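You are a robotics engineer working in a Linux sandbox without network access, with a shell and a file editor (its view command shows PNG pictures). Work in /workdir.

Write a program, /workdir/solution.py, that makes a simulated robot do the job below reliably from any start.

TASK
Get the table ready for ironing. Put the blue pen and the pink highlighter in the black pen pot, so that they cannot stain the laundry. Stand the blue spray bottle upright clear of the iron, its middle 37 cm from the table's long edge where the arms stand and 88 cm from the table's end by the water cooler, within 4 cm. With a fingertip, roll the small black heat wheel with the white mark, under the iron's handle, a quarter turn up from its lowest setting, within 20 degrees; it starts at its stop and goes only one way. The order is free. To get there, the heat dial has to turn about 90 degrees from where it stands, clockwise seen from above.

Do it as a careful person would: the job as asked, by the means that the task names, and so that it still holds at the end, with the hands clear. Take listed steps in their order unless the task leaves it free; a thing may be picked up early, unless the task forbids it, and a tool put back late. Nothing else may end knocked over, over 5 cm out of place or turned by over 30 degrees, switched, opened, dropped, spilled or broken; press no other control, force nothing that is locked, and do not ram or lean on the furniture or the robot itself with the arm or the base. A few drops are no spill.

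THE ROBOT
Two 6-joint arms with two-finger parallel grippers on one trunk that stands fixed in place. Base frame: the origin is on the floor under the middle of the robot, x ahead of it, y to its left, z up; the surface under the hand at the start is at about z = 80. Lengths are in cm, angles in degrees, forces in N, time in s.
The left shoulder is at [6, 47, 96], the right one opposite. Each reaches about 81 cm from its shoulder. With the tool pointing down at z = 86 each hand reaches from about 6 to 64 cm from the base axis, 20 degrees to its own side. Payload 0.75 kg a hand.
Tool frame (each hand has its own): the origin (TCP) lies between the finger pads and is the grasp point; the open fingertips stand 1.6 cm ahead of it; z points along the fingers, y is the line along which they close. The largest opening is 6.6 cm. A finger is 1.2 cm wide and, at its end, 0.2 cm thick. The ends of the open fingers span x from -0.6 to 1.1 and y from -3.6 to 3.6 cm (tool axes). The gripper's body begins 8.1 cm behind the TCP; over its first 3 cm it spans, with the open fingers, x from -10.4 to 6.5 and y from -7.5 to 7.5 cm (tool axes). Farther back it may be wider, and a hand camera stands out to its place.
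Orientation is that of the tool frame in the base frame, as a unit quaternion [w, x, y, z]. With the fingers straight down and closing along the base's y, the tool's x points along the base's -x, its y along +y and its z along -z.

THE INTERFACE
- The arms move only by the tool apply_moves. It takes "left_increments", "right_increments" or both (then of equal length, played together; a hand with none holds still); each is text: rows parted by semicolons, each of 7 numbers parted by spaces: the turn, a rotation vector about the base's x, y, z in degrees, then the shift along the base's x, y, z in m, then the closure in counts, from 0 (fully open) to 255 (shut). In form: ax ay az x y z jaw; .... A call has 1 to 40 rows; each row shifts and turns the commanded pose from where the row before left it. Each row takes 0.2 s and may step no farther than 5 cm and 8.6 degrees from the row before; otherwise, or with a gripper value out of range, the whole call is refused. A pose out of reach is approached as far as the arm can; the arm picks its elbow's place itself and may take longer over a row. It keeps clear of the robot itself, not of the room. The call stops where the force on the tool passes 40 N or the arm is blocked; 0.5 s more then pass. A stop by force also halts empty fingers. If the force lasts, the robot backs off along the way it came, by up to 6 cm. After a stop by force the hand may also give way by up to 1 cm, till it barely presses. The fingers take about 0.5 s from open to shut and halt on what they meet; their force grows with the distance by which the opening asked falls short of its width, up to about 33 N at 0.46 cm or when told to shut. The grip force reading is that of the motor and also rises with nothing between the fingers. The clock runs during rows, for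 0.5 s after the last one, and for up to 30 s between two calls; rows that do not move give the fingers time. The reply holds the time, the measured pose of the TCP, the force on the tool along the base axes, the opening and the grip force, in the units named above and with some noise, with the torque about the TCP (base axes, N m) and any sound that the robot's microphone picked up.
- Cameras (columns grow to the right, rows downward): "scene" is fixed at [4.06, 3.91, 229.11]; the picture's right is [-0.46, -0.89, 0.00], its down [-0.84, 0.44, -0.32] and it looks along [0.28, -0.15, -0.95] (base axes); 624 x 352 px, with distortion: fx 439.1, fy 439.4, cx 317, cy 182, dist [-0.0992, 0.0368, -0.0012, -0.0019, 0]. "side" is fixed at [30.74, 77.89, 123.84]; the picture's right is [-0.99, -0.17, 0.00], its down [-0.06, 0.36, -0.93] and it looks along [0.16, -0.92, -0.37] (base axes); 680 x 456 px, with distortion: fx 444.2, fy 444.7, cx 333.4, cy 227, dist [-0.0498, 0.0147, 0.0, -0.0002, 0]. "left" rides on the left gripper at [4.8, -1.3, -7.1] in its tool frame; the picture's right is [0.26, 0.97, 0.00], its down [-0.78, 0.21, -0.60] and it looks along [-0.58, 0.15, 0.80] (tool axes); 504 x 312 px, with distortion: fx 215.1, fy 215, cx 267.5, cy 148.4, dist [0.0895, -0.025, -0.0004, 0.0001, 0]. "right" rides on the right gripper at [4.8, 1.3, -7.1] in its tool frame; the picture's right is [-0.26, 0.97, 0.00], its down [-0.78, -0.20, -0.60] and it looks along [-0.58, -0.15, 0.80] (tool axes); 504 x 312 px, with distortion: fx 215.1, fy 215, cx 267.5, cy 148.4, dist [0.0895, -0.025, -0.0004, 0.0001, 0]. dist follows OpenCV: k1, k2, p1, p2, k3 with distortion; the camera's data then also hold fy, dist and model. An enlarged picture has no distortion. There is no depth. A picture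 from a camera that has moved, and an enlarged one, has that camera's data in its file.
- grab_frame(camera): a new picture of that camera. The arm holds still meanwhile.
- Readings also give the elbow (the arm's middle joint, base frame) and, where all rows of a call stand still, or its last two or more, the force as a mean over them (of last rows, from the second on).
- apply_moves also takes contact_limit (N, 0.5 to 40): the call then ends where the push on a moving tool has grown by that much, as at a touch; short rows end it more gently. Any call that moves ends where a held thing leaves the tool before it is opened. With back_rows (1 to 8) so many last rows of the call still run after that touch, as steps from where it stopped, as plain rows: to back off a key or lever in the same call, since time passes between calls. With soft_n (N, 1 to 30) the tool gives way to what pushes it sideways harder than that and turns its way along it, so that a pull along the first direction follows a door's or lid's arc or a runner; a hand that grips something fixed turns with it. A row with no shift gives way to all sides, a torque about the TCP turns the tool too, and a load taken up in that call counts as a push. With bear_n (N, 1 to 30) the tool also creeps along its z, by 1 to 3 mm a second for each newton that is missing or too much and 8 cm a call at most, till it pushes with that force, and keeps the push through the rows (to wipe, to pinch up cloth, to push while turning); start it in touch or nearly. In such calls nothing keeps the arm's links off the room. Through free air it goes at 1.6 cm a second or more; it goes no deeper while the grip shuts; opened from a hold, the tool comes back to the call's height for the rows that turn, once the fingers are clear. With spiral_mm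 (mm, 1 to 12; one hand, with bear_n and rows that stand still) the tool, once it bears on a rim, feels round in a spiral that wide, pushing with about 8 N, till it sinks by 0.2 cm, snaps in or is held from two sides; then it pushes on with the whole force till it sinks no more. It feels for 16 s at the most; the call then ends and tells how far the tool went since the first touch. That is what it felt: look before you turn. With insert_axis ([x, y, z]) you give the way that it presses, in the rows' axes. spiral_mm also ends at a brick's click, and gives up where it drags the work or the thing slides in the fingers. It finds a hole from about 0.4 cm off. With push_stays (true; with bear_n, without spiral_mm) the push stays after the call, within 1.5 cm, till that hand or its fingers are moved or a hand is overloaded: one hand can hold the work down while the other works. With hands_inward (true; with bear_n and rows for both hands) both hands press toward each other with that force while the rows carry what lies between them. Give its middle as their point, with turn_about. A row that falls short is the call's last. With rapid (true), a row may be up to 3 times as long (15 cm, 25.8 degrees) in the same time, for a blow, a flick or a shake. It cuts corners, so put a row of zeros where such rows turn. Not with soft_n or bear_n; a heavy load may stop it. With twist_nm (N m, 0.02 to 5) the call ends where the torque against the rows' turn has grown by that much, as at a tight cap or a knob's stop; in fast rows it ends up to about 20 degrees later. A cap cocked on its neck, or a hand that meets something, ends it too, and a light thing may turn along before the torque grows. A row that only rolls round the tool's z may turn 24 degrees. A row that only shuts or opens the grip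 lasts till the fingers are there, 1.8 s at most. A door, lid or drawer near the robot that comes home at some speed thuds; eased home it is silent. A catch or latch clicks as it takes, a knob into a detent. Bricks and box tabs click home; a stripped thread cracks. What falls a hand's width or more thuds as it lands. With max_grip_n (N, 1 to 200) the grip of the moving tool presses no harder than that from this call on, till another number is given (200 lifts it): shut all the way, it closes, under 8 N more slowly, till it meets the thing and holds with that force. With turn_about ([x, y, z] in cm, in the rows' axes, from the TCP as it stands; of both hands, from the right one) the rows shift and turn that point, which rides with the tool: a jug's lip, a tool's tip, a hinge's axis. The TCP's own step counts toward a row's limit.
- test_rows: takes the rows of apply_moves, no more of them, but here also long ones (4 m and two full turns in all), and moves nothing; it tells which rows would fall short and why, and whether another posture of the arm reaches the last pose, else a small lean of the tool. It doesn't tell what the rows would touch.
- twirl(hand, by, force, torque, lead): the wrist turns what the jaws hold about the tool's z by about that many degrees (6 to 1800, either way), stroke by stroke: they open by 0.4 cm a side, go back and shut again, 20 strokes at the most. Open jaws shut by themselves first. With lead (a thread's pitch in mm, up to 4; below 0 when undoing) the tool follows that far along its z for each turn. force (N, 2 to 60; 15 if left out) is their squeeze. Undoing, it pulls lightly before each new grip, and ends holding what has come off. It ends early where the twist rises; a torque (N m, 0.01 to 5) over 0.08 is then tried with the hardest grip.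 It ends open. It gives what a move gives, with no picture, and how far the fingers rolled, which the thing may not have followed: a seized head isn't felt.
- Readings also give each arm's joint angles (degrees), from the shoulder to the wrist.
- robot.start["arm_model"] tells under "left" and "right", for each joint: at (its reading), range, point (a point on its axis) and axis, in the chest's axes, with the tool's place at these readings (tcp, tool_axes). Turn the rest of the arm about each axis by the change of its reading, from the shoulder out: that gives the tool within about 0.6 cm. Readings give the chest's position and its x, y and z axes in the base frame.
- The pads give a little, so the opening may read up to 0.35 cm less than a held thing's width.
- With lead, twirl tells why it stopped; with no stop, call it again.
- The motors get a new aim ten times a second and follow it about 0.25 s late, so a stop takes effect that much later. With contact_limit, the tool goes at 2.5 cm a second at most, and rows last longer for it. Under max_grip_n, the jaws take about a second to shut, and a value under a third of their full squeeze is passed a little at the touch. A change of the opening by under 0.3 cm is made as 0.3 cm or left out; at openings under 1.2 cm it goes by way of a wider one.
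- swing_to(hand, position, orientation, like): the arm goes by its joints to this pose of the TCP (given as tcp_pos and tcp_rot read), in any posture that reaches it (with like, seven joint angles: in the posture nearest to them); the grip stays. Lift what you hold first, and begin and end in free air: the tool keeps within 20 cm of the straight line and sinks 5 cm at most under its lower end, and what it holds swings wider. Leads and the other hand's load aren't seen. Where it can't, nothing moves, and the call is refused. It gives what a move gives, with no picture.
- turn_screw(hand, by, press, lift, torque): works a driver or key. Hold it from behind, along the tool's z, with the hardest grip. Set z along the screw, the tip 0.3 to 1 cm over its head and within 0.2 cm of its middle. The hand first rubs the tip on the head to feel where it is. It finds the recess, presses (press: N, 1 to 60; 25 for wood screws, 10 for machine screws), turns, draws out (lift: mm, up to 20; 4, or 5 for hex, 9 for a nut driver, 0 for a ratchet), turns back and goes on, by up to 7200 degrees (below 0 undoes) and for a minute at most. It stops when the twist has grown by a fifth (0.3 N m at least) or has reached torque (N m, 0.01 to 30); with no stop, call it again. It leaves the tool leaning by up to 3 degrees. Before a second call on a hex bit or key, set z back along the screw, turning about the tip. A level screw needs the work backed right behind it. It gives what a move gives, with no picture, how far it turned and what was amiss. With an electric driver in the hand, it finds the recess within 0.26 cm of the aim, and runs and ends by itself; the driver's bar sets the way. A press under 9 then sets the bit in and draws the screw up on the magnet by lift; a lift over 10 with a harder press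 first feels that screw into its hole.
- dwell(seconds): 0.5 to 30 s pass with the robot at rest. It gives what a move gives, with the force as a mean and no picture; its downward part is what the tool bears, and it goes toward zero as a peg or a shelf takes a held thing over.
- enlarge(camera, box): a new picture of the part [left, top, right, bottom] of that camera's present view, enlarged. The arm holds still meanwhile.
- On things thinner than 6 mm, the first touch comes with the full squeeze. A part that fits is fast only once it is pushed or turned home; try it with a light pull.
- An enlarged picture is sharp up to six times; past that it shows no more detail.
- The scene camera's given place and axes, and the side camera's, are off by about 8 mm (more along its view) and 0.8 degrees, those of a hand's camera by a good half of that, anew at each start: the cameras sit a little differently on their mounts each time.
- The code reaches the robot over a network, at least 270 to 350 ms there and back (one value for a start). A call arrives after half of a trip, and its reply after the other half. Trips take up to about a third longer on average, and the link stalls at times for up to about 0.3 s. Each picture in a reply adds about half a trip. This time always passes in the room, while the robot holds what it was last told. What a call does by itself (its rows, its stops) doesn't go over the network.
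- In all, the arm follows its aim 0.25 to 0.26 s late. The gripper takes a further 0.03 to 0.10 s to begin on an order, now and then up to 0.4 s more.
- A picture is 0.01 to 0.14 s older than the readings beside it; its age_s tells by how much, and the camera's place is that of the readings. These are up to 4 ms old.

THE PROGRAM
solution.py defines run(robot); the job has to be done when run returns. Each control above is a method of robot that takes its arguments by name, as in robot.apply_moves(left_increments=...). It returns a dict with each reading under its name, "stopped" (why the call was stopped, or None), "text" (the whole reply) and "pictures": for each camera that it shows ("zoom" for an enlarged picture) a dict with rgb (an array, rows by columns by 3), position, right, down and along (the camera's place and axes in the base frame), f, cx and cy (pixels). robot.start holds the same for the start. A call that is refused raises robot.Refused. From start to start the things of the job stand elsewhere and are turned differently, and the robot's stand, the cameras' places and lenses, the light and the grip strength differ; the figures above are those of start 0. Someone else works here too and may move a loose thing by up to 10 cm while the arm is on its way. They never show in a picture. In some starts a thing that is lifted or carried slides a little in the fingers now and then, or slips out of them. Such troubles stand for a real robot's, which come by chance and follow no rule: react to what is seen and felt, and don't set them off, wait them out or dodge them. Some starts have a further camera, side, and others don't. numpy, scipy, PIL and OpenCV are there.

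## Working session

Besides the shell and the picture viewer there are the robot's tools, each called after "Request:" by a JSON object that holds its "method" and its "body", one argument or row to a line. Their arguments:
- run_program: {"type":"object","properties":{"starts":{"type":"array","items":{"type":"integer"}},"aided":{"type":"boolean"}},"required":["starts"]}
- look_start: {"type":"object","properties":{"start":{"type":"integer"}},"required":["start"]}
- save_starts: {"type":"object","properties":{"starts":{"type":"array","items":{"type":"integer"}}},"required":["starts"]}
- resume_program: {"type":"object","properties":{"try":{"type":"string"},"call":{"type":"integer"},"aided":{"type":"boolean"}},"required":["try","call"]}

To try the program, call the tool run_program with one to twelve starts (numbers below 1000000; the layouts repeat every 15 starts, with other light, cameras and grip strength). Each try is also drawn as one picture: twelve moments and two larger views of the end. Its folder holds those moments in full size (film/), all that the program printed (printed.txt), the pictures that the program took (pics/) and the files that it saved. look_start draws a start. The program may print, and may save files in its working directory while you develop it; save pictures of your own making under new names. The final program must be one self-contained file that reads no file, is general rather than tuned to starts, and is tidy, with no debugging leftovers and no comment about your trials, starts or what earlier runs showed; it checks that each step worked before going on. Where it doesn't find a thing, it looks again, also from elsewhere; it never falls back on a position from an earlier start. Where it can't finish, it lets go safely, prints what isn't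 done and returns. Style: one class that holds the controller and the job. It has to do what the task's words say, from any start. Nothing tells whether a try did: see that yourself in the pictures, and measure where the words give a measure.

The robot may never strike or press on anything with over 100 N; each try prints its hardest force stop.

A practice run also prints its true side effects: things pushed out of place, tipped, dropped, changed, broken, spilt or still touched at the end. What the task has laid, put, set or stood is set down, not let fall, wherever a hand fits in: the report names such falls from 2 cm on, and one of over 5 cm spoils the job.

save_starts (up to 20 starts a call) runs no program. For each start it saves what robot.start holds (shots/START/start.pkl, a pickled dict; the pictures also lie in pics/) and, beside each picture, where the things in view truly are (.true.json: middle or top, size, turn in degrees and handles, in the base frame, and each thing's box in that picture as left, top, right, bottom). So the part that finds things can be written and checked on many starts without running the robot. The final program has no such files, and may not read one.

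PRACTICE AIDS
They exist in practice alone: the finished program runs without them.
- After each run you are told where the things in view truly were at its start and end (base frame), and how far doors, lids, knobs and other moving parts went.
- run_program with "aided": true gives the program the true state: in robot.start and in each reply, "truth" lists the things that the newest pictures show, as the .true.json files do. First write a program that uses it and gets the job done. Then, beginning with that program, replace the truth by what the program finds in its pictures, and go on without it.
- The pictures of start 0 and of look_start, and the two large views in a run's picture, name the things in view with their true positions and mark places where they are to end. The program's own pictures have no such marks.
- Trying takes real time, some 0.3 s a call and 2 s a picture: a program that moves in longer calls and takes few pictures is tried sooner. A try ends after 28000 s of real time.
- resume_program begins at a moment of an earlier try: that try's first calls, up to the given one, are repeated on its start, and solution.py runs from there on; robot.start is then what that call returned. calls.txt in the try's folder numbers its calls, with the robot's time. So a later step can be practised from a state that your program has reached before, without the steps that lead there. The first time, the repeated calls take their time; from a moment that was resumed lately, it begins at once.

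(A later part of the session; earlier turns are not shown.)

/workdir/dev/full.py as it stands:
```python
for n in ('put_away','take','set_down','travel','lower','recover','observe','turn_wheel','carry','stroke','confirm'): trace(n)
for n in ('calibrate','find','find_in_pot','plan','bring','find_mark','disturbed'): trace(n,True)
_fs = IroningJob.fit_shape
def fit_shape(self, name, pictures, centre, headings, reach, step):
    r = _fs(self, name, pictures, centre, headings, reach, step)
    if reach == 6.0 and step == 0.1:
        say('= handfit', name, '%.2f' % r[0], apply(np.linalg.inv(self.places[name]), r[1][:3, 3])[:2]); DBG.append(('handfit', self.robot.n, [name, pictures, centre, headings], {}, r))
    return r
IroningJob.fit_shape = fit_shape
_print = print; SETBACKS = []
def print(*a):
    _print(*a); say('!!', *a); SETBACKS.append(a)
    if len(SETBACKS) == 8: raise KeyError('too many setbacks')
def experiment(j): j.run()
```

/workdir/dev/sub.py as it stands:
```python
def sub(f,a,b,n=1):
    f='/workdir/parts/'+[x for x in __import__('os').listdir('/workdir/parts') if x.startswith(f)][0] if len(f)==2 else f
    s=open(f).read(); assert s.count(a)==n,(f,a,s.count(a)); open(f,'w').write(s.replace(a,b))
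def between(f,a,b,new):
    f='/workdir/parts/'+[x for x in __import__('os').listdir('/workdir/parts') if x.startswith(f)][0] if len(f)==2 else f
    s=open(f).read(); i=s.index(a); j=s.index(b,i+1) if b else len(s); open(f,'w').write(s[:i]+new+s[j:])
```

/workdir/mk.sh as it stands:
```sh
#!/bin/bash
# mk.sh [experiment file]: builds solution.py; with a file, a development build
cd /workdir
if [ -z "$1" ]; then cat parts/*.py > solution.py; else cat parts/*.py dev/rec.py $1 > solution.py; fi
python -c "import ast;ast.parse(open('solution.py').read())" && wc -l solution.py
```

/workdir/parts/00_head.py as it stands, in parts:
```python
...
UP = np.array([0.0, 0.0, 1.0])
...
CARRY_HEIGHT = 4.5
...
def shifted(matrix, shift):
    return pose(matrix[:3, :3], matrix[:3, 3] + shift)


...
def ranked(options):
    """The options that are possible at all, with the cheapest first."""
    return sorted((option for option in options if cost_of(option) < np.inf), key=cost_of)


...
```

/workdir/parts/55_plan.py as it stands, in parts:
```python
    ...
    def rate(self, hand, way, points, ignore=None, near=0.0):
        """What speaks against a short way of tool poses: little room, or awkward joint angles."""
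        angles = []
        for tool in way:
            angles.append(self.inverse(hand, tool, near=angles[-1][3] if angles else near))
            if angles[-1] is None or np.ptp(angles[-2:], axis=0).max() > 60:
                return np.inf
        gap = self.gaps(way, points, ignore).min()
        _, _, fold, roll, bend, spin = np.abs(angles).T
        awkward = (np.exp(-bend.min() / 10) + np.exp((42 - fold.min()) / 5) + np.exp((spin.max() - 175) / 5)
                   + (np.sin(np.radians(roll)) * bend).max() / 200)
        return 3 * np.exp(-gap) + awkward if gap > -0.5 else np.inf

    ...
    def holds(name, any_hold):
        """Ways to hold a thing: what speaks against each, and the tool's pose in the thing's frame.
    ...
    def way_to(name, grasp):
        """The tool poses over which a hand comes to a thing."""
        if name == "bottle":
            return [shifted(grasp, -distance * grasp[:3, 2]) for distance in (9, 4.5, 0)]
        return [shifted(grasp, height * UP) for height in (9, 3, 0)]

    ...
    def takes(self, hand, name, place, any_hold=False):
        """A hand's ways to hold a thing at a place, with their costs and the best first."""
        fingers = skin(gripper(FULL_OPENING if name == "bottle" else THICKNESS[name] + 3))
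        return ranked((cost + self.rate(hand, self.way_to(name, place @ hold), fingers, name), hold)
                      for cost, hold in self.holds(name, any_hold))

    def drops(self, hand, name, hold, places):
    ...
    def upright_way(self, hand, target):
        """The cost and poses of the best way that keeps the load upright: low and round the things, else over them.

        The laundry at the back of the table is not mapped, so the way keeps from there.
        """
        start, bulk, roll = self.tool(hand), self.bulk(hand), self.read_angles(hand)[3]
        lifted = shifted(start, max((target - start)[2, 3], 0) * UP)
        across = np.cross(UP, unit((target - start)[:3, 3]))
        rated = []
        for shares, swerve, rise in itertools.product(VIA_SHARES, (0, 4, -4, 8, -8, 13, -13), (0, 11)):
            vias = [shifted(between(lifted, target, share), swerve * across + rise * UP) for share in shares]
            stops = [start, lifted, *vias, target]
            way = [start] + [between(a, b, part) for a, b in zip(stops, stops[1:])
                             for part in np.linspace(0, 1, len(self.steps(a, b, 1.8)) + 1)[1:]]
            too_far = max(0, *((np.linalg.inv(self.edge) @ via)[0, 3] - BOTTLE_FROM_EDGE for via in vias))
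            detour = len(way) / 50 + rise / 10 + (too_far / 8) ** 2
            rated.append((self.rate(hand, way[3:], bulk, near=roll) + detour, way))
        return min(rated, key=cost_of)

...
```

```bash
cd /workdir; export OMP_NUM_THREADS=1 OPENBLAS_NUM_THREADS=1; cp -r parts parts_030; python - <<'EOF'
exec(open('/workdir/dev/sub.py').read())
sub('55',"np.exp((42 - fold.min()) / 5)","np.exp((47 - fold.min()) / 5)")
sub('55','''        return ranked((cost + self.rate(hand, self.way_to(name, place @ hold), fingers, name), hold)
                      for cost, hold in self.holds(name, any_hold))
''','''        rated = []
        for cost, hold in self.holds(name, any_hold):
            way = self.way_to(name, place @ hold) + [shifted(place @ hold, CARRY_HEIGHT * UP)]
            rated.append((cost + self.rate(hand, way, fingers, name), hold))
        return ranked(rated)
''')
EOF
./mk.sh dev/full.py; cat dev/lib.py | head -30; ls dev/p*.py; head -30 dev/p4.py; time python dev/k2.py
```

```text
1426 solution.py
import sys,pickle,time,types,glob,json,os; sys.path.insert(0,'/workdir/dev')
exec(''.join(open(f).read() for f in sorted(glob.glob('/workdir/parts/*.py'))))
from mos import mosaic
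np.set_printoptions(precision=2,suppress=True,linewidth=220)
def load(d):
    L=pickle.load(open(d+'/log.pkl','rb'))
    J=IroningJob(types.SimpleNamespace(start=L['log'][0])); J.__dict__.update(L['state']); J.L=L
    J.T={}
    for r in L['log']:
        for t in r.get('truth',[]): J.T.setdefault(t['name'],t)
    J.got=lambda n:[x[4] for x in L['dbg'] if x[0]==n]
    return J
def runs(p): return sorted(glob.glob('/workdir/runs/'+p+'_start*'),key=lambda d:int(d.split('start')[-1]))
def num(d): return int(d.split('start')[-1])
def bgr(a): return np.ascontiguousarray(np.clip(a,0,255).astype(np.uint8)[...,::-1])
def dots(im,px,col=(0,0,255),r=2,k=1):
    for p in np.reshape(px,(-1,2)): cv2.circle(im,tuple(int(round(v)) for v in (p+.5)*k-.5),r,col,-1)
dev/p1.py
dev/p2.py
dev/p3.py
dev/p4.py
# random pen places: can the planner cope?
exec(open('/workdir/dev/p1.py').read().split("if __name__")[0])
rng=np.random.default_rng(int(sys.argv[1])); t0=time.time(); res=[]
while time.time()-t0<float(sys.argv[2]):
    s=rng.integers(15); J=setup(s); n='pen'; pot=J.places['pot'][:3,3]
    if 1:
        J.set_place('bottle',pose(turn(rng.uniform(130,180)*UP),J.goal)); J.potted.add('highlighter'); hd=rng.uniform(0,360); R=aim(hd,-53-90)
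        J.set_place('highlighter',pose(R,pot-2.9*level(hd)+.9*UP+6.1*R[:,0]-.85*R[:,2]))
    kind=int(rng.random()<.25); P=J.places[n]
    if kind: P=pose(turn(rng.uniform(0,360)*UP),pot+rng.uniform(4,14)*level(rng.uniform(0,360)))
    else: P=pose(turn(rng.uniform(-15,15)*UP)@P[:3,:3],P[:3,3]+rng.uniform(5,12)*level(rng.uniform(0,360)))
    pts=skin(solids_of(n)); g=J.gaps([P],pts,n)[0]
    if g<0 or J.crosses_pot(n,P) or P[0,3]<J.edge[0,3]+2: continue
    J.set_place(n,P); t=time.time()
    try: h,hold,ho=J.plan(n); c=0; G=P@hold; g2=J.gaps(J.way_to(n,G),skin(gripper(THICKNESS[n]+3)),n).min()
    except Setback: c=np.inf; ho=None; g2=-9
    res.append((kind,c,bool(ho),g2))
    if g2<0 or c>10: print(s,n[:3],'drop' if kind else 'move','rel pot',(P[:2,3]-pot[:2]).round(1),'h%.0f'%heading_of(P[:3,0]),'at',P[:2,3].round(),'gap %.1f'%g,'->',ho,'c%.1f g%.1f'%(c,g2),brief(hold) if ho is not None else '','%.0fs'%(time.time()-t),flush=True)
r=np.array(res)
for k in (0,1): x=r[r[:,0]==k]; print(k,len(x),'inf',np.isinf(x[:,1]).sum(),'detour',x[:,2].sum(),'tight',(x[:,3]<.5).sum())
Counter({'ok': 48}) legs Counter({1: 38, 2: 10})
bend [26.06 27.37 30.81 33.41 35.39 40.1  42.41]
fold [45.15 50.59 57.84 60.98 64.35 74.25 77.03]
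gap [1.56 2.88 3.94 4.52 5.56 6.   6.  ]
out [-10.    -9.65  -0.32  -0.13   0.21   0.98   1.37]
z [101.17 101.34 101.56 101.71 101.96 102.27 102.47]
spin [ 53.9   69.92  84.45 104.6  117.21 130.22 133.91]
t [ 7.1   7.28  8.16  9.91 14.96 25.6  26.4 ]
real	5m19.473s
user	9m48.031s
sys	0m0.665s
```

```bash
cd /workdir; export OMP_NUM_THREADS=1 OPENBLAS_NUM_THREADS=1; cat dev/p1.py | head -40; (python dev/p4.py 1 200 > v/p4a.txt 2>&1 &) ; python dev/p4.py 2 200; sleep 15; cat v/p4a.txt
```

```text
exec(open('/workdir/dev/lib.py').read())
exec(open('/workdir/dev/rec.py').read().split('class Rec')[0])
def truth(s):
    T={}
    for f in glob.glob(f'/workdir/shots/{s}/pics/*.true.json'):
        for t in json.load(open(f))['things']: T.setdefault(t['name'],t)
    return T
N={'pen':'pen','highlighter':'highlighter','pot':'pen pot','bottle':'blue spray bottle','iron':'heat dial'}
def setup(s):
    J=IroningJob(types.SimpleNamespace(start=pickle.load(open(f'/workdir/shots/{s}/start.pkl','rb')))); T=truth(s)
    o=np.array(T['packing table']['top'])-[84,17,80]; J.edge=pose(np.eye(3),[23+o[0],0,80]); J.goal=np.array([60,27,80.])+o
    for n,tn in N.items(): J.set_place(n,pose(turn({'bottle':90,'iron':90,'pot':0}.get(n,T[tn].get('yaw'))*UP),[*T[tn]['centre'][:2],80]))
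    return J
if __name__=='__main__':
  for s in map(int,sys.argv[1:]):
    J=setup(s)
    for n in J.open_tasks()[:3]:
        t=time.time()
        try: h,hold,ho=J.plan(n)
        except Setback as e: print(s,n,e); continue
        G=J.places[n]@hold; g=J.gaps(J.way_to(n,G),skin(gripper(6.6 if n=='bottle' else THICKNESS[n]+3)),n).min(); c0=J.best_transfer(h,n,J.places[n])[0]
        c,P=J.best_drop(h,n,hold,J.spare_places(n) if ho else J.goal_places(n,hold)); D=P@hold
        g2=J.gaps(J.way_down(n,P,hold),skin(gripper(THICKNESS[n]+1.5)+[apply(np.linalg.inv(hold),x) for x in solids_of(n)]),n).min()
        print(s,n[:3],h[0],'HO' if ho else '','%.1f'%c0,brief(G),J.inverse(h,G).round().astype(int),'g%.1f'%g,'->',brief(D),J.inverse(h,D).round().astype(int),'g%.1f c%.1f %.0fs'%(g2,c,time.time()-t))
        if n!='bottle':
            J.potted.add(n); hd=heading_of(D[:3,2]); R=aim(hd,-53-90); P=pose(R,J.places['pot'][:3,3]-2.9*level(hd)+.9*UP+HALF_LENGTH[n]*R[:,0]-THICKNESS[n]/2*R[:,2])
        J.set_place(n,P)
11 pen drop rel pot [ 1.8 -5.5] h171 at [50.  4.] gap 0.5 -> None cinf g-9.0  1s
1 pen drop rel pot [ 5.3 -8.6] h-174 at [ 51. -12.] gap 4.5 -> False c0.0 g-0.0 <4.82 -0.00 1.62 h180 p70.0 r180> 2s
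11 pen drop rel pot [ 4.2 -6.5] h165 at [53.  3.] gap 0.4 -> None cinf g-9.0  1s
1 pen drop rel pot [8.4 3.7] h-19 at [54.  0.] gap 1.5 -> None cinf g-9.0  1s
7 pen drop rel pot [ 3.6 -6. ] h-5 at [48. -9.] gap 1.1 -> True c0.0 g-0.2 <2.50 -0.07 1.62 h-20 p85.0 r180> 1s
14 pen move rel pot [4.6 8.2] h97 at [51. 21.] gap 0.9 -> False c0.0 g-0.1 <5.10 -0.00 1.56 h180 p60.0 r180> 2s
3 pen move rel pot [10.4  6. ] h99 at [56. 21.] gap 1.1 -> True c0.0 g-0.0 <-5.26 -0.24 1.67 h-160 p85.0 r-0> 1s
5 pen drop rel pot [10.2 -0.6] h165 at [58.  3.] gap 0.3 -> None cinf g-9.0  1s
11 pen drop rel pot [11.  -0.4] h-83 at [60.  9.] gap 2.9 -> True c0.0 g-0.2 <-0.15 -0.05 1.80 h20 p57.0 r-0> 1s
0 pen drop rel pot [12.   4.4] h144 at [56. 21.] gap 2.9 -> True c0.0 g-0.2 <5.14 -0.20 1.53 h160 p57.0 r180> 1s
11 pen move rel pot [1.4 5.3] h7 at [50. 14.] gap 0.4 -> None cinf g-9.0  1s
5 pen drop rel pot [ 4.4 -9.1] h-25 at [53. -5.] gap 1.8 -> None cinf g-9.0  1s
2 pen drop rel pot [ 5.6 -7.1] h162 at [48.  1.] gap 0.7 -> None cinf g-9.0  1s
3 pen drop rel pot [6.5 9. ] h167 at [52. 24.] gap 0.7 -> False c0.0 g-0.0 <4.82 -0.00 1.62 h180 p70.0 r180> 2s
0 261 inf 1 detour 17.0 tight 11
1 74 inf 6 detour 26.0 tight 14
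1 pen drop rel pot [11.2 -2.1] h-58 at [57. -6.] gap 3.8 -> None cinf g-9.0  1s
11 pen drop rel pot [ 9.6 -5. ] h24 at [58.  4.] gap 3.7 -> None cinf g-9.0  1s
7 pen drop rel pot [ 7.3 -6.9] h-158 at [ 52. -10.] gap 3.8 -> False c0.0 g-0.2 <5.10 -0.00 1.56 h180 p60.0 r180> 2s
7 pen drop rel pot [ 8.  -3.2] h23 at [52. -7.] gap 1.4 -> None cinf g-9.0  1s
1 pen drop rel pot [5.4 7.8] h17 at [51.  4.] gap 1.2 -> None cinf g-9.0  1s
9 pen drop rel pot [ 2.4 -5.8] h-179 at [49. -3.] gap 1.1 -> None cinf g-9.0  1s
0 302 inf 0 detour 12.0 tight 0
1 81 inf 5 detour 24.0 tight 14
```

Request:
{"method": "run_program", "body": {
  "starts": [76,86,7011,87,74,106,110,112,116,102,104,111],
  "aided": true
}}

```text
start 76: the program ran to its end; ended at 504 s after 245 calls; force stops 0; side effects: none; picture: runs/031_start76/film.png
truly, at the start (base frame, cm): heat dial middle [69.0, -31.0, 86.3], turned to 0.0 degrees (shut 0.0, open 210.0); pen middle [38.6, 15.6, 80.5], turned -73.0 degrees; pen pot middle [46.0, -3.5, 84.9], turned 37.0 degrees; highlighter middle [33.5, -22.8, 80.8], turned 52.0 degrees; blue spray bottle middle [51.0, -15.0, 86.9], turned -90.0 degrees; packing table top [84.0, 7.0, 80.0], turned -90.0 degrees; spray head middle [51.0, -13.9, 89.5], turned -90.0 degrees; trigger middle [51.0, -11.5, 94.3], turned to -0.0 degrees (shut 0.0, open 20.0)
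truly, at the end (base frame, cm): heat dial middle [69.0, -31.0, 86.3], turned to 86.6 degrees (shut 0.0, open 210.0); pen middle [46.5, -3.4, 86.2], turned -148.0 degrees; pen pot middle [46.0, -3.5, 84.9], turned 37.0 degrees; highlighter middle [46.9, -1.9, 86.4], turned -102.0 degrees; blue spray bottle middle [60.5, 17.1, 86.9], turned -36.0 degrees; packing table top [84.0, 7.0, 80.0], turned -90.0 degrees; strip of tape middle [36.5, -89.8, 80.0], turned -90.0 degrees
truly, parts that move: heat dial turns from 0 (shut) to 210 (open) degrees: 0 at the start, 0 to 86.6 on the way, 86.6 at the end; trigger turns from 0 (shut) to 20 (open) degrees: -0 at the start, -0 to -0 on the way, -0 at the end
The table is ready for ironing.

start 86: the program ran to its end; ended at 423 s after 196 calls; force stops 0; side effects: none; picture: runs/031_start86/film.png
truly, at the start (base frame, cm): heat dial middle [69.0, -26.0, 86.3], turned to 0.0 degrees (shut 0.0, open 210.0); pen middle [44.6, 19.0, 80.5], turned -6.0 degrees; pen pot middle [48.6, 9.2, 84.9], turned 148.0 degrees; highlighter middle [34.0, -20.4, 80.8], turned 111.0 degrees; blue spray bottle middle [51.0, -10.0, 86.9], turned -90.0 degrees; packing table top [84.0, 12.0, 80.0], turned -90.0 degrees; trigger middle [51.0, -6.5, 94.3], turned to -0.0 degrees (shut 0.0, open 20.0); spray head middle [51.0, -8.9, 89.5], turned -90.0 degrees; strip of tape middle [36.5, -84.8, 80.0], turned -90.0 degrees; strip of tape middle [42.5, -84.8, 80.0], turned -90.0 degrees; strip of tape middle [48.5, -84.8, 80.0], turned -90.0 degrees
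truly, at the end (base frame, cm): heat dial middle [69.0, -26.0, 86.3], turned to 87.2 degrees (shut 0.0, open 210.0); pen middle [49.0, 8.8, 86.3], turned -163.0 degrees; pen pot middle [48.4, 9.3, 84.9], turned 152.0 degrees; highlighter middle [49.3, 11.0, 86.5], turned 69.0 degrees; blue spray bottle middle [60.9, 21.3, 86.9], turned -51.0 degrees; packing table top [84.0, 12.0, 80.0], turned -90.0 degrees; strip of tape middle [36.5, -84.8, 80.0], turned -90.0 degrees; strip of tape middle [42.5, -84.8, 80.0], turned -90.0 degrees; strip of tape middle [48.5, -84.8, 80.0], turned -90.0 degrees
truly, parts that move: heat dial turns from 0 (shut) to 210 (open) degrees: 0 at the start, 0 to 87.2 on the way, 87.2 at the end; trigger turns from 0 (shut) to 20 (open) degrees: -0 at the start, -0 to -0 on the way, -0 at the end
The table is ready for ironing.

start 7011: the program ran to its end; ended at 793 s after 416 calls; force stops 0; side effects: none; picture: runs/031_start7011/film.png
truly, at the start (base frame, cm): heat dial middle [74.0, -21.0, 86.3], turned to 0.0 degrees (shut 0.0, open 210.0); pen middle [42.1, 24.8, 80.5], turned -168.0 degrees; pen pot middle [42.8, 14.1, 84.9], turned 65.0 degrees; highlighter middle [41.6, -9.4, 80.8], turned 13.0 degrees; blue spray bottle middle [56.0, -5.0, 86.9], turned -90.0 degrees; packing table top [89.0, 17.0, 80.0], turned -90.0 degrees; strip of tape middle [41.5, -79.8, 80.0], turned -90.0 degrees; strip of tape middle [47.5, -79.8, 80.0], turned -90.0 degrees; trigger middle [56.0, -1.5, 94.3], turned to -0.0 degrees (shut 0.0, open 20.0); spray head middle [56.0, -3.9, 89.5], turned -90.0 degrees; strip of tape middle [53.5, -79.8, 80.0], turned -90.0 degrees
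truly, at the end (base frame, cm): heat dial middle [74.0, -21.0, 86.3], turned to 89.8 degrees (shut 0.0, open 210.0); pen middle [45.2, 14.0, 87.2], turned 14.0 degrees; pen pot middle [42.8, 14.1, 84.9], turned 65.0 degrees; highlighter middle [39.2, -7.3, 80.8], turned 76.0 degrees; blue spray bottle middle [65.6, 27.4, 86.9], turned -39.0 degrees; packing table top [89.0, 17.0, 80.0], turned -90.0 degrees; strip of tape middle [41.5, -79.8, 80.0], turned -90.0 degrees; strip of tape middle [47.5, -79.8, 80.0], turned -90.0 degrees
truly, parts that move: heat dial turns from 0 (shut) to 210 (open) degrees: 0 at the start, 0 to 89.8 on the way, 89.8 at the end; trigger turns from 0 (shut) to 20 (open) degrees: -0 at the start, -0 to -0 on the way, -0 at the end
Setback: the highlighter is no longer where it was seen
Not done: highlighter

start 87: the program ran to its end; ended at 494 s after 251 calls; force stops 0; side effects: none; picture: runs/031_start87/film.png
truly, at the start (base frame, cm): heat dial middle [69.0, -16.0, 86.3], turned to 0.0 degrees (shut 0.0, open 210.0); pen middle [43.8, 39.8, 80.5], turned -98.0 degrees; pen pot middle [43.7, 17.8, 84.9], turned -73.0 degrees; highlighter middle [35.6, -17.6, 80.8], turned 159.0 degrees; blue spray bottle middle [51.0, 0.0, 86.9], turned -90.0 degrees; packing table top [84.0, 22.0, 80.0], turned -90.0 degrees; strip of tape middle [36.5, -74.8, 80.0], turned -90.0 degrees; trigger middle [51.0, 3.5, 94.3], turned to -0.0 degrees (shut 0.0, open 20.0); strip of tape middle [42.5, -74.8, 80.0], turned -90.0 degrees; spray head middle [51.0, 1.1, 89.5], turned -90.0 degrees; strip of tape middle [48.5, -74.8, 80.0], turned -90.0 degrees; creased handkerchief middle [65.8, -56.3, 80.1], its own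 corners [[51.8, -43.6, 80.1], [52.7, -68.4, 80.2], [78.2, -68.1, 80.1], [77.3, -43.2, 80.1]], 100% lying open
truly, at the end (base frame, cm): heat dial middle [69.0, -16.0, 86.3], turned to 81.6 degrees (shut 0.0, open 210.0); pen middle [44.5, 19.0, 86.5], turned 166.0 degrees; pen pot middle [43.7, 17.8, 84.9], turned -73.0 degrees; highlighter middle [45.4, 17.1, 86.4], turned -178.0 degrees; blue spray bottle middle [60.3, 31.3, 86.9], turned -51.0 degrees; packing table top [84.0, 22.0, 80.0], turned -90.0 degrees; strip of tape middle [36.5, -74.8, 80.0], turned -90.0 degrees; strip of tape middle [42.5, -74.8, 80.0], turned -90.0 degrees; strip of tape middle [48.5, -74.8, 80.0], turned -90.0 degrees
truly, parts that move: heat dial turns from 0 (shut) to 210 (open) degrees: 0 at the start, 0 to 81.6 on the way, 81.6 at the end; trigger turns from 0 (shut) to 20 (open) degrees: -0 at the start, -0 to -0 on the way, -0 at the end
The table is ready for ironing.

start 74: the program ran to its end; ended at 489 s after 249 calls; force stops 0; side effects: none; picture: runs/031_start74/film.png
truly, at the start (base frame, cm): heat dial middle [69.0, -21.0, 86.3], turned to 0.0 degrees (shut 0.0, open 210.0); pen middle [49.6, 26.9, 80.5], turned 89.0 degrees; pen pot middle [46.2, 12.7, 84.9], turned 161.0 degrees; highlighter middle [34.7, -25.6, 80.8], turned -42.0 degrees; blue spray bottle middle [51.0, -5.0, 86.9], turned -90.0 degrees; packing table top [84.0, 17.0, 80.0], turned -90.0 degrees; strip of tape middle [36.5, -79.8, 80.0], turned -90.0 degrees; trigger middle [51.0, -1.5, 94.3], turned to -0.0 degrees (shut 0.0, open 20.0); spray head middle [51.0, -3.9, 89.5], turned -90.0 degrees; strip of tape middle [42.5, -79.8, 80.0], turned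 -90.0 degrees; strip of tape middle [48.5, -79.8, 80.0], turned -90.0 degrees
truly, at the end (base frame, cm): heat dial middle [69.0, -21.0, 86.3], turned to 82.4 degrees (shut 0.0, open 210.0); pen middle [47.3, 13.6, 86.4], turned -21.0 degrees; pen pot middle [46.2, 12.7, 84.9], turned 161.0 degrees; highlighter middle [47.1, 12.0, 86.2], turned -13.0 degrees; blue spray bottle middle [60.5, 26.7, 86.9], turned -48.0 degrees; packing table top [84.0, 17.0, 80.0], turned -90.0 degrees; strip of tape middle [36.5, -79.8, 80.0], turned -90.0 degrees; strip of tape middle [42.5, -79.8, 80.0], turned -90.0 degrees; strip of tape middle [48.5, -79.8, 80.0], turned -90.0 degrees
truly, parts that move: heat dial turns from 0 (shut) to 210 (open) degrees: 0 at the start, 0 to 82.4 on the way, 82.4 at the end; trigger turns from 0 (shut) to 20 (open) degrees: -0 at the start, -0 to -0 on the way, -0 at the end
The table is ready for ironing.

start 106: the program ran to its end; ended at 497 s after 245 calls; force stops 0; side effects: none; picture: runs/031_start106/film.png
truly, at the start (base frame, cm): heat dial middle [69.0, -31.0, 86.3], turned to 0.0 degrees (shut 0.0, open 210.0); pen middle [38.6, 15.6, 80.5], turned -73.0 degrees; pen pot middle [46.0, -3.5, 84.9], turned 37.0 degrees; highlighter middle [33.5, -22.8, 80.8], turned 52.0 degrees; blue spray bottle middle [51.0, -15.0, 86.9], turned -90.0 degrees; packing table top [84.0, 7.0, 80.0], turned -90.0 degrees; spray head middle [51.0, -13.9, 89.5], turned -90.0 degrees; trigger middle [51.0, -11.5, 94.3], turned to -0.0 degrees (shut 0.0, open 20.0); black iron middle [69.0, -33.4, 87.0], turned 90.0 degrees
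truly, at the end (base frame, cm): heat dial middle [69.0, -31.0, 86.3], turned to 83.9 degrees (shut 0.0, open 210.0); pen middle [46.4, -3.9, 86.2], turned 162.0 degrees; pen pot middle [46.0, -3.5, 84.9], turned 37.0 degrees; highlighter middle [46.9, -2.2, 86.3], turned -101.0 degrees; blue spray bottle middle [61.0, 17.1, 86.9], turned -36.0 degrees; packing table top [84.0, 7.0, 80.0], turned -90.0 degrees; strip of tape middle [36.5, -89.8, 80.0], turned -90.0 degrees
truly, parts that move: heat dial turns from 0 (shut) to 210 (open) degrees: 0 at the start, 0 to 84.5 on the way, 83.9 at the end; trigger turns from 0 (shut) to 20 (open) degrees: -0 at the start, -0 to -0 on the way, -0 at the end
The table is ready for ironing.

start 110: the program ran to its end; ended at 517 s after 257 calls; force stops 0; side effects: none; picture: runs/031_start110/film.png
truly, at the start (base frame, cm): heat dial middle [74.0, -26.0, 86.3], turned to 0.0 degrees (shut 0.0, open 210.0); pen middle [37.7, 16.8, 80.5], turned 22.0 degrees; pen pot middle [48.1, 4.1, 84.9], turned -78.0 degrees; highlighter middle [40.7, -25.3, 80.8], turned 51.0 degrees; blue spray bottle middle [56.0, -10.0, 86.9], turned -90.0 degrees; packing table top [89.0, 12.0, 80.0], turned -90.0 degrees; spray head middle [56.0, -8.9, 89.5], turned -90.0 degrees
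truly, at the end (base frame, cm): heat dial middle [74.0, -26.0, 86.3], turned to 86.3 degrees (shut 0.0, open 210.0); pen middle [47.7, 3.4, 86.2], turned 111.0 degrees; pen pot middle [48.1, 4.1, 84.9], turned -78.0 degrees; highlighter middle [49.3, 5.1, 86.4], turned 53.0 degrees; blue spray bottle middle [65.5, 22.2, 86.9], turned -25.0 degrees; packing table top [89.0, 12.0, 80.0], turned -90.0 degrees; strip of tape middle [41.5, -84.8, 80.0], turned -90.0 degrees; strip of tape middle [47.5, -84.8, 80.0], turned -90.0 degrees
truly, parts that move: heat dial turns from 0 (shut) to 210 (open) degrees: 0 at the start, 0 to 86.3 on the way, 86.3 at the end; trigger turns from 0 (shut) to 20 (open) degrees: -0 at the start, -0 to -0 on the way, -0 at the end
Setback: something has been moved
The table is ready for ironing.

start 112: the program ran to its end; ended at 501 s after 255 calls; force stops 0; side effects: none; picture: runs/031_start112/film.png
truly, at the start (base frame, cm): heat dial middle [69.0, -31.0, 86.3], turned to 0.0 degrees (shut 0.0, open 210.0); pen middle [37.8, 14.4, 80.5], turned -5.0 degrees; pen pot middle [44.2, -3.4, 84.9], turned -83.0 degrees; highlighter middle [53.3, -31.8, 80.8], turned 97.0 degrees; blue spray bottle middle [51.0, -15.0, 86.9], turned -90.0 degrees; packing table top [84.0, 7.0, 80.0], turned -90.0 degrees; trigger middle [51.0, -11.5, 94.3], turned to -0.0 degrees (shut 0.0, open 20.0); spray head middle [51.0, -13.9, 89.5], turned -90.0 degrees; strip of tape middle [36.5, -89.8, 80.0], turned -90.0 degrees; strip of tape middle [42.5, -89.8, 80.0], turned -90.0 degrees
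truly, at the end (base frame, cm): heat dial middle [69.0, -31.0, 86.3], turned to 82.8 degrees (shut 0.0, open 210.0); pen middle [43.9, -4.0, 86.2], turned 104.0 degrees; pen pot middle [44.1, -3.3, 84.9], turned -85.0 degrees; highlighter middle [45.5, -3.3, 86.4], turned 7.0 degrees; blue spray bottle middle [61.0, 17.0, 86.9], turned -49.0 degrees; packing table top [84.0, 7.0, 80.0], turned -90.0 degrees; strip of tape middle [36.5, -89.8, 80.0], turned -90.0 degrees; strip of tape middle [42.5, -89.8, 80.0], turned -90.0 degrees
truly, parts that move: heat dial turns from 0 (shut) to 210 (open) degrees: 0 at the start, 0 to 82.8 on the way, 82.8 at the end; trigger turns from 0 (shut) to 20 (open) degrees: -0 at the start, -0 to -0 on the way, -0 at the end
The table is ready for ironing.

start 116: the program ran to its end; ended at 440 s after 222 calls; force stops 0; side effects: none; picture: runs/031_start116/film.png
truly, at the start (base frame, cm): heat dial middle [69.0, -26.0, 86.3], turned to 0.0 degrees (shut 0.0, open 210.0); pen middle [44.6, 19.0, 80.5], turned -6.0 degrees; pen pot middle [48.6, 9.2, 84.9], turned 148.0 degrees; highlighter middle [34.0, -20.4, 80.8], turned 111.0 degrees; blue spray bottle middle [51.0, -10.0, 86.9], turned -90.0 degrees; packing table top [84.0, 12.0, 80.0], turned -90.0 degrees; trigger middle [51.0, -6.5, 94.3], turned to -0.0 degrees (shut 0.0, open 20.0); strip of tape middle [36.5, -84.8, 80.0], turned -90.0 degrees; spray head middle [51.0, -8.9, 89.5], turned -90.0 degrees; strip of tape middle [42.5, -84.8, 80.0], turned -90.0 degrees; strip of tape middle [48.5, -84.8, 80.0], turned -90.0 degrees
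truly, at the end (base frame, cm): heat dial middle [69.0, -26.0, 86.3], turned to 87.2 degrees (shut 0.0, open 210.0); pen middle [48.4, 8.6, 86.2], turned 106.0 degrees; pen pot middle [48.4, 9.2, 84.9], turned 149.0 degrees; highlighter middle [50.3, 9.7, 86.5], turned 4.0 degrees; blue spray bottle middle [61.2, 21.5, 86.9], turned -49.0 degrees; packing table top [84.0, 12.0, 80.0], turned -90.0 degrees; strip of tape middle [36.5, -84.8, 80.0], turned -90.0 degrees; strip of tape middle [42.5, -84.8, 80.0], turned -90.0 degrees; strip of tape middle [48.5, -84.8, 80.0], turned -90.0 degrees
truly, parts that move: heat dial turns from 0 (shut) to 210 (open) degrees: 0 at the start, 0 to 87.2 on the way, 87.2 at the end; trigger turns from 0 (shut) to 20 (open) degrees: -0 at the start, -0 to -0 on the way, -0 at the end
The table is ready for ironing.

start 102: the program ran to its end; ended at 498 s after 267 calls; force stops 0; side effects: none; picture: runs/031_start102/film.png
truly, at the start (base frame, cm): heat dial middle [69.0, -16.0, 86.3], turned to 0.0 degrees (shut 0.0, open 210.0); pen middle [43.8, 39.8, 80.5], turned -98.0 degrees; pen pot middle [43.7, 17.8, 84.9], turned -73.0 degrees; highlighter middle [35.6, -17.6, 80.8], turned 159.0 degrees; blue spray bottle middle [51.0, 0.0, 86.9], turned -90.0 degrees; packing table top [84.0, 22.0, 80.0], turned -90.0 degrees; strip of tape middle [36.5, -74.8, 80.0], turned -90.0 degrees; strip of tape middle [42.5, -74.8, 80.0], turned -90.0 degrees; trigger middle [51.0, 3.5, 94.3], turned to -0.0 degrees (shut 0.0, open 20.0); spray head middle [51.0, 1.1, 89.5], turned -90.0 degrees; strip of tape middle [48.5, -74.8, 80.0], turned -90.0 degrees; creased handkerchief middle [65.8, -56.3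, 80.1], its own corners [[51.8, -43.6, 80.1], [52.7, -68.4, 80.2], [78.2, -68.1, 80.1], [77.3, -43.2, 80.1]], 100% lying open
truly, at the end (base frame, cm): heat dial middle [69.0, -16.0, 86.3], turned to 85.4 degrees (shut 0.0, open 210.0); pen middle [44.6, 19.1, 86.4], turned 166.0 degrees; pen pot middle [43.7, 17.8, 84.9], turned -73.0 degrees; highlighter middle [45.1, 17.3, 86.3], turned 173.0 degrees; blue spray bottle middle [60.2, 32.0, 86.9], turned -50.0 degrees; packing table top [84.0, 22.0, 80.0], turned -90.0 degrees; strip of tape middle [36.5, -74.8, 80.0], turned -90.0 degrees; strip of tape middle [42.5, -74.8, 80.0], turned -90.0 degrees; strip of tape middle [48.5, -74.8, 80.0], turned -90.0 degrees; trigger middle [58.0, 34.7, 94.3], turned to -0.0 degrees (shut 0.0, open 20.0)
truly, parts that move: heat dial turns from 0 (shut) to 210 (open) degrees: 0 at the start, 0 to 85.4 on the way, 85.4 at the end; trigger turns from 0 (shut) to 20 (open) degrees: -0 at the start, -0 to -0 on the way, -0 at the end
The table is ready for ironing.

start 104: the program ran to its end; ended at 480 s after 249 calls; force stops 0; side effects: none; picture: runs/031_start104/film.png
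truly, at the start (base frame, cm): heat dial middle [69.0, -21.0, 86.3], turned to 0.0 degrees (shut 0.0, open 210.0); pen middle [49.6, 26.9, 80.5], turned 89.0 degrees; pen pot middle [46.2, 12.7, 84.9], turned 161.0 degrees; highlighter middle [34.7, -25.6, 80.8], turned -42.0 degrees; blue spray bottle middle [51.0, -5.0, 86.9], turned -90.0 degrees; packing table top [84.0, 17.0, 80.0], turned -90.0 degrees; strip of tape middle [36.5, -79.8, 80.0], turned -90.0 degrees; trigger middle [51.0, -1.5, 94.3], turned to -0.0 degrees (shut 0.0, open 20.0); strip of tape middle [42.5, -79.8, 80.0], turned -90.0 degrees; spray head middle [51.0, -3.9, 89.5], turned -90.0 degrees; strip of tape middle [48.5, -79.8, 80.0], turned -90.0 degrees; creased handkerchief middle [65.8, -61.3, 80.1], its own corners [[51.8, -48.6, 80.1], [52.8, -73.4, 80.2], [78.2, -73.1, 80.1], [77.3, -48.2, 80.1]], 100% lying open
truly, at the end (base frame, cm): heat dial middle [69.0, -21.0, 86.3], turned to 82.5 degrees (shut 0.0, open 210.0); pen middle [47.2, 13.4, 86.3], turned -22.0 degrees; pen pot middle [46.2, 12.7, 84.9], turned 161.0 degrees; highlighter middle [47.3, 11.9, 86.3], turned -18.0 degrees; blue spray bottle middle [60.6, 26.8, 86.9], turned -48.0 degrees; packing table top [84.0, 17.0, 80.0], turned -90.0 degrees; strip of tape middle [36.5, -79.8, 80.0], turned -90.0 degrees; strip of tape middle [42.5, -79.8, 80.0], turned -90.0 degrees; strip of tape middle [48.5, -79.8, 80.0], turned -90.0 degrees
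truly, parts that move: heat dial turns from 0 (shut) to 210 (open) degrees: 0 at the start, 0 to 82.5 on the way, 82.5 at the end; trigger turns from 0 (shut) to 20 (open) degrees: -0 at the start, -0 to -0 on the way, -0 at the end
The table is ready for ironing.

start 111: the program ran to its end; ended at 810 s after 381 calls; force stops 0; side effects: none; picture: runs/031_start111/film.png
truly, at the start (base frame, cm): heat dial middle [74.0, -21.0, 86.3], turned to 0.0 degrees (shut 0.0, open 210.0); pen middle [42.1, 24.8, 80.5], turned -168.0 degrees; pen pot middle [42.8, 14.1, 84.9], turned 65.0 degrees; highlighter middle [41.6, -9.4, 80.8], turned 13.0 degrees; blue spray bottle middle [56.0, -5.0, 86.9], turned -90.0 degrees; packing table top [89.0, 17.0, 80.0], turned -90.0 degrees; strip of tape middle [41.5, -79.8, 80.0], turned -90.0 degrees; strip of tape middle [47.5, -79.8, 80.0], turned -90.0 degrees; trigger middle [56.0, -1.5, 94.3], turned to -0.0 degrees (shut 0.0, open 20.0); spray head middle [56.0, -3.9, 89.5], turned -90.0 degrees; strip of tape middle [53.5, -79.8, 80.0], turned -90.0 degrees
truly, at the end (base frame, cm): heat dial middle [74.0, -21.0, 86.3], turned to 90.1 degrees (shut 0.0, open 210.0); pen middle [44.9, 14.1, 87.1], turned 10.0 degrees; pen pot middle [42.8, 14.1, 84.9], turned 65.0 degrees; highlighter middle [39.1, 0.4, 80.8], turned 35.0 degrees; blue spray bottle middle [65.8, 26.9, 86.9], turned -40.0 degrees; packing table top [89.0, 17.0, 80.0], turned -90.0 degrees; strip of tape middle [41.5, -79.8, 80.0], turned -90.0 degrees; strip of tape middle [47.5, -79.8, 80.0], turned -90.0 degrees
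truly, parts that move: heat dial turns from 0 (shut) to 210 (open) degrees: 0 at the start, 0 to 90.1 on the way, 90.1 at the end; trigger turns from 0 (shut) to 20 (open) degrees: -0 at the start, -0 to -0 on the way, -0 at the end
Setback: the highlighter is no longer where it was seen
Not done: highlighter
```

```bash
cd /workdir; grep -h "^= plan\|^!!\|^> take\|^> set_down\|moved\|^> put_away" runs/031_start111/dbg.txt | sed 's/  */ /g; s/\[ /[/g; s/ \]/]/g' | cut -c1-150
```

```text
> put_away bottle 
= plan bottle -> [left, <0.30 0.00 17.10 h-164 p15.0 r-0>, False] 1.6s
> take left bottle <0.30 0.00 17.10 h-164 p15.0 r-0> 
 * moved bottle [56. -5. 86.9 -90. 0. 0.] -> [56.4 -5.2 87. -82. 1. 0.]
> set_down left False 
> put_away highlighter 
= plan highlighter -> [right, <-4.18 0.00 1.62 h180 p70.0 r180>, True] 1.6s
> take right highlighter <-4.18 0.00 1.62 h180 p70.0 r180> 
> set_down right True 
> put_away highlighter 
= plan highlighter -> [right, <-4.18 0.00 1.62 h180 p70.0 r180>, True] 2.0s
> take right highlighter <-4.18 0.00 1.62 h180 p70.0 r180> 
 * moved highlighter [39.1 -7.7 80.9 75. 0. 0.] -> [46.8 -9. 80.8 30. 94. 0.]
 * moved highlighter [46.8 -9. 80.8 30. 94. 0.] -> [46.8 -8.9 80.8 30. 90. 0.]
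!! Setback: the highlighter is no longer where it was seen
> put_away highlighter 
= plan highlighter -> [right, <4.62 -0.00 1.62 h180 p70.0 r180>, True] 1.3s
> take right highlighter <4.62 -0.00 1.62 h180 p70.0 r180> 
 * moved highlighter [46.8 -8.9 80.8 30. 90. 0.] -> [47. -9.3 80.8 30. 92. 0.]
> set_down right True 
> put_away highlighter 
= plan highlighter -> [right, <2.42 -0.00 1.62 h180 p70.0 r180>, True] 2.1s
> take right highlighter <2.42 -0.00 1.62 h180 p70.0 r180> 
> set_down right True 
> put_away highlighter 
= plan highlighter -> [right, <2.42 -0.00 1.62 h180 p70.0 r180>, True] 2.1s
> take right highlighter <2.42 -0.00 1.62 h180 p70.0 r180> 
> set_down right True 
> put_away highlighter 
= plan highlighter -> [right, <2.42 -0.00 1.62 h180 p70.0 r180>, True] 2.2s
> take right highlighter <2.42 -0.00 1.62 h180 p70.0 r180> 
> set_down right True 
> put_away highlighter 
= plan highlighter -> [right, <2.42 -0.00 1.62 h180 p70.0 r180>, True] 2.0s
> take right highlighter <2.42 -0.00 1.62 h180 p70.0 r180> 
> set_down right True 
> put_away pen 
= plan pen -> [left, <5.10 -0.00 1.56 h180 p60.0 r180>, False] 0.3s
> take left pen <5.10 -0.00 1.56 h180 p60.0 r180> 
 * moved pen [42.1 24.8 80.5 -168. 0. 0.] -> [42.2 24.5 80.5 -168. 1. 0.]
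> set_down left False 
 * moved pen [43.5 13.5 87.4 -6. 81. 0.] -> [44.9 14.1 87.1 10. 71. 0.]
 * moved wheel [74. -21. 86.3 0. 0. 0.1] -> [74. -21. 86.3 0. 0. 46.3]
 * moved wheel [74. -21. 86.3 0. 0. 46.6] -> [74. -21. 86.3 0. 0. 74.2]
 * moved wheel [74. -21. 86.3 0. 0. 74.2] -> [74. -21. 86.3 0. 0. 85.7]
 * moved wheel [74. -21. 86.3 0. 0. 85.7] -> [74. -21. 86.3 0. 0. 90.1]
!! Not done: highlighter
```

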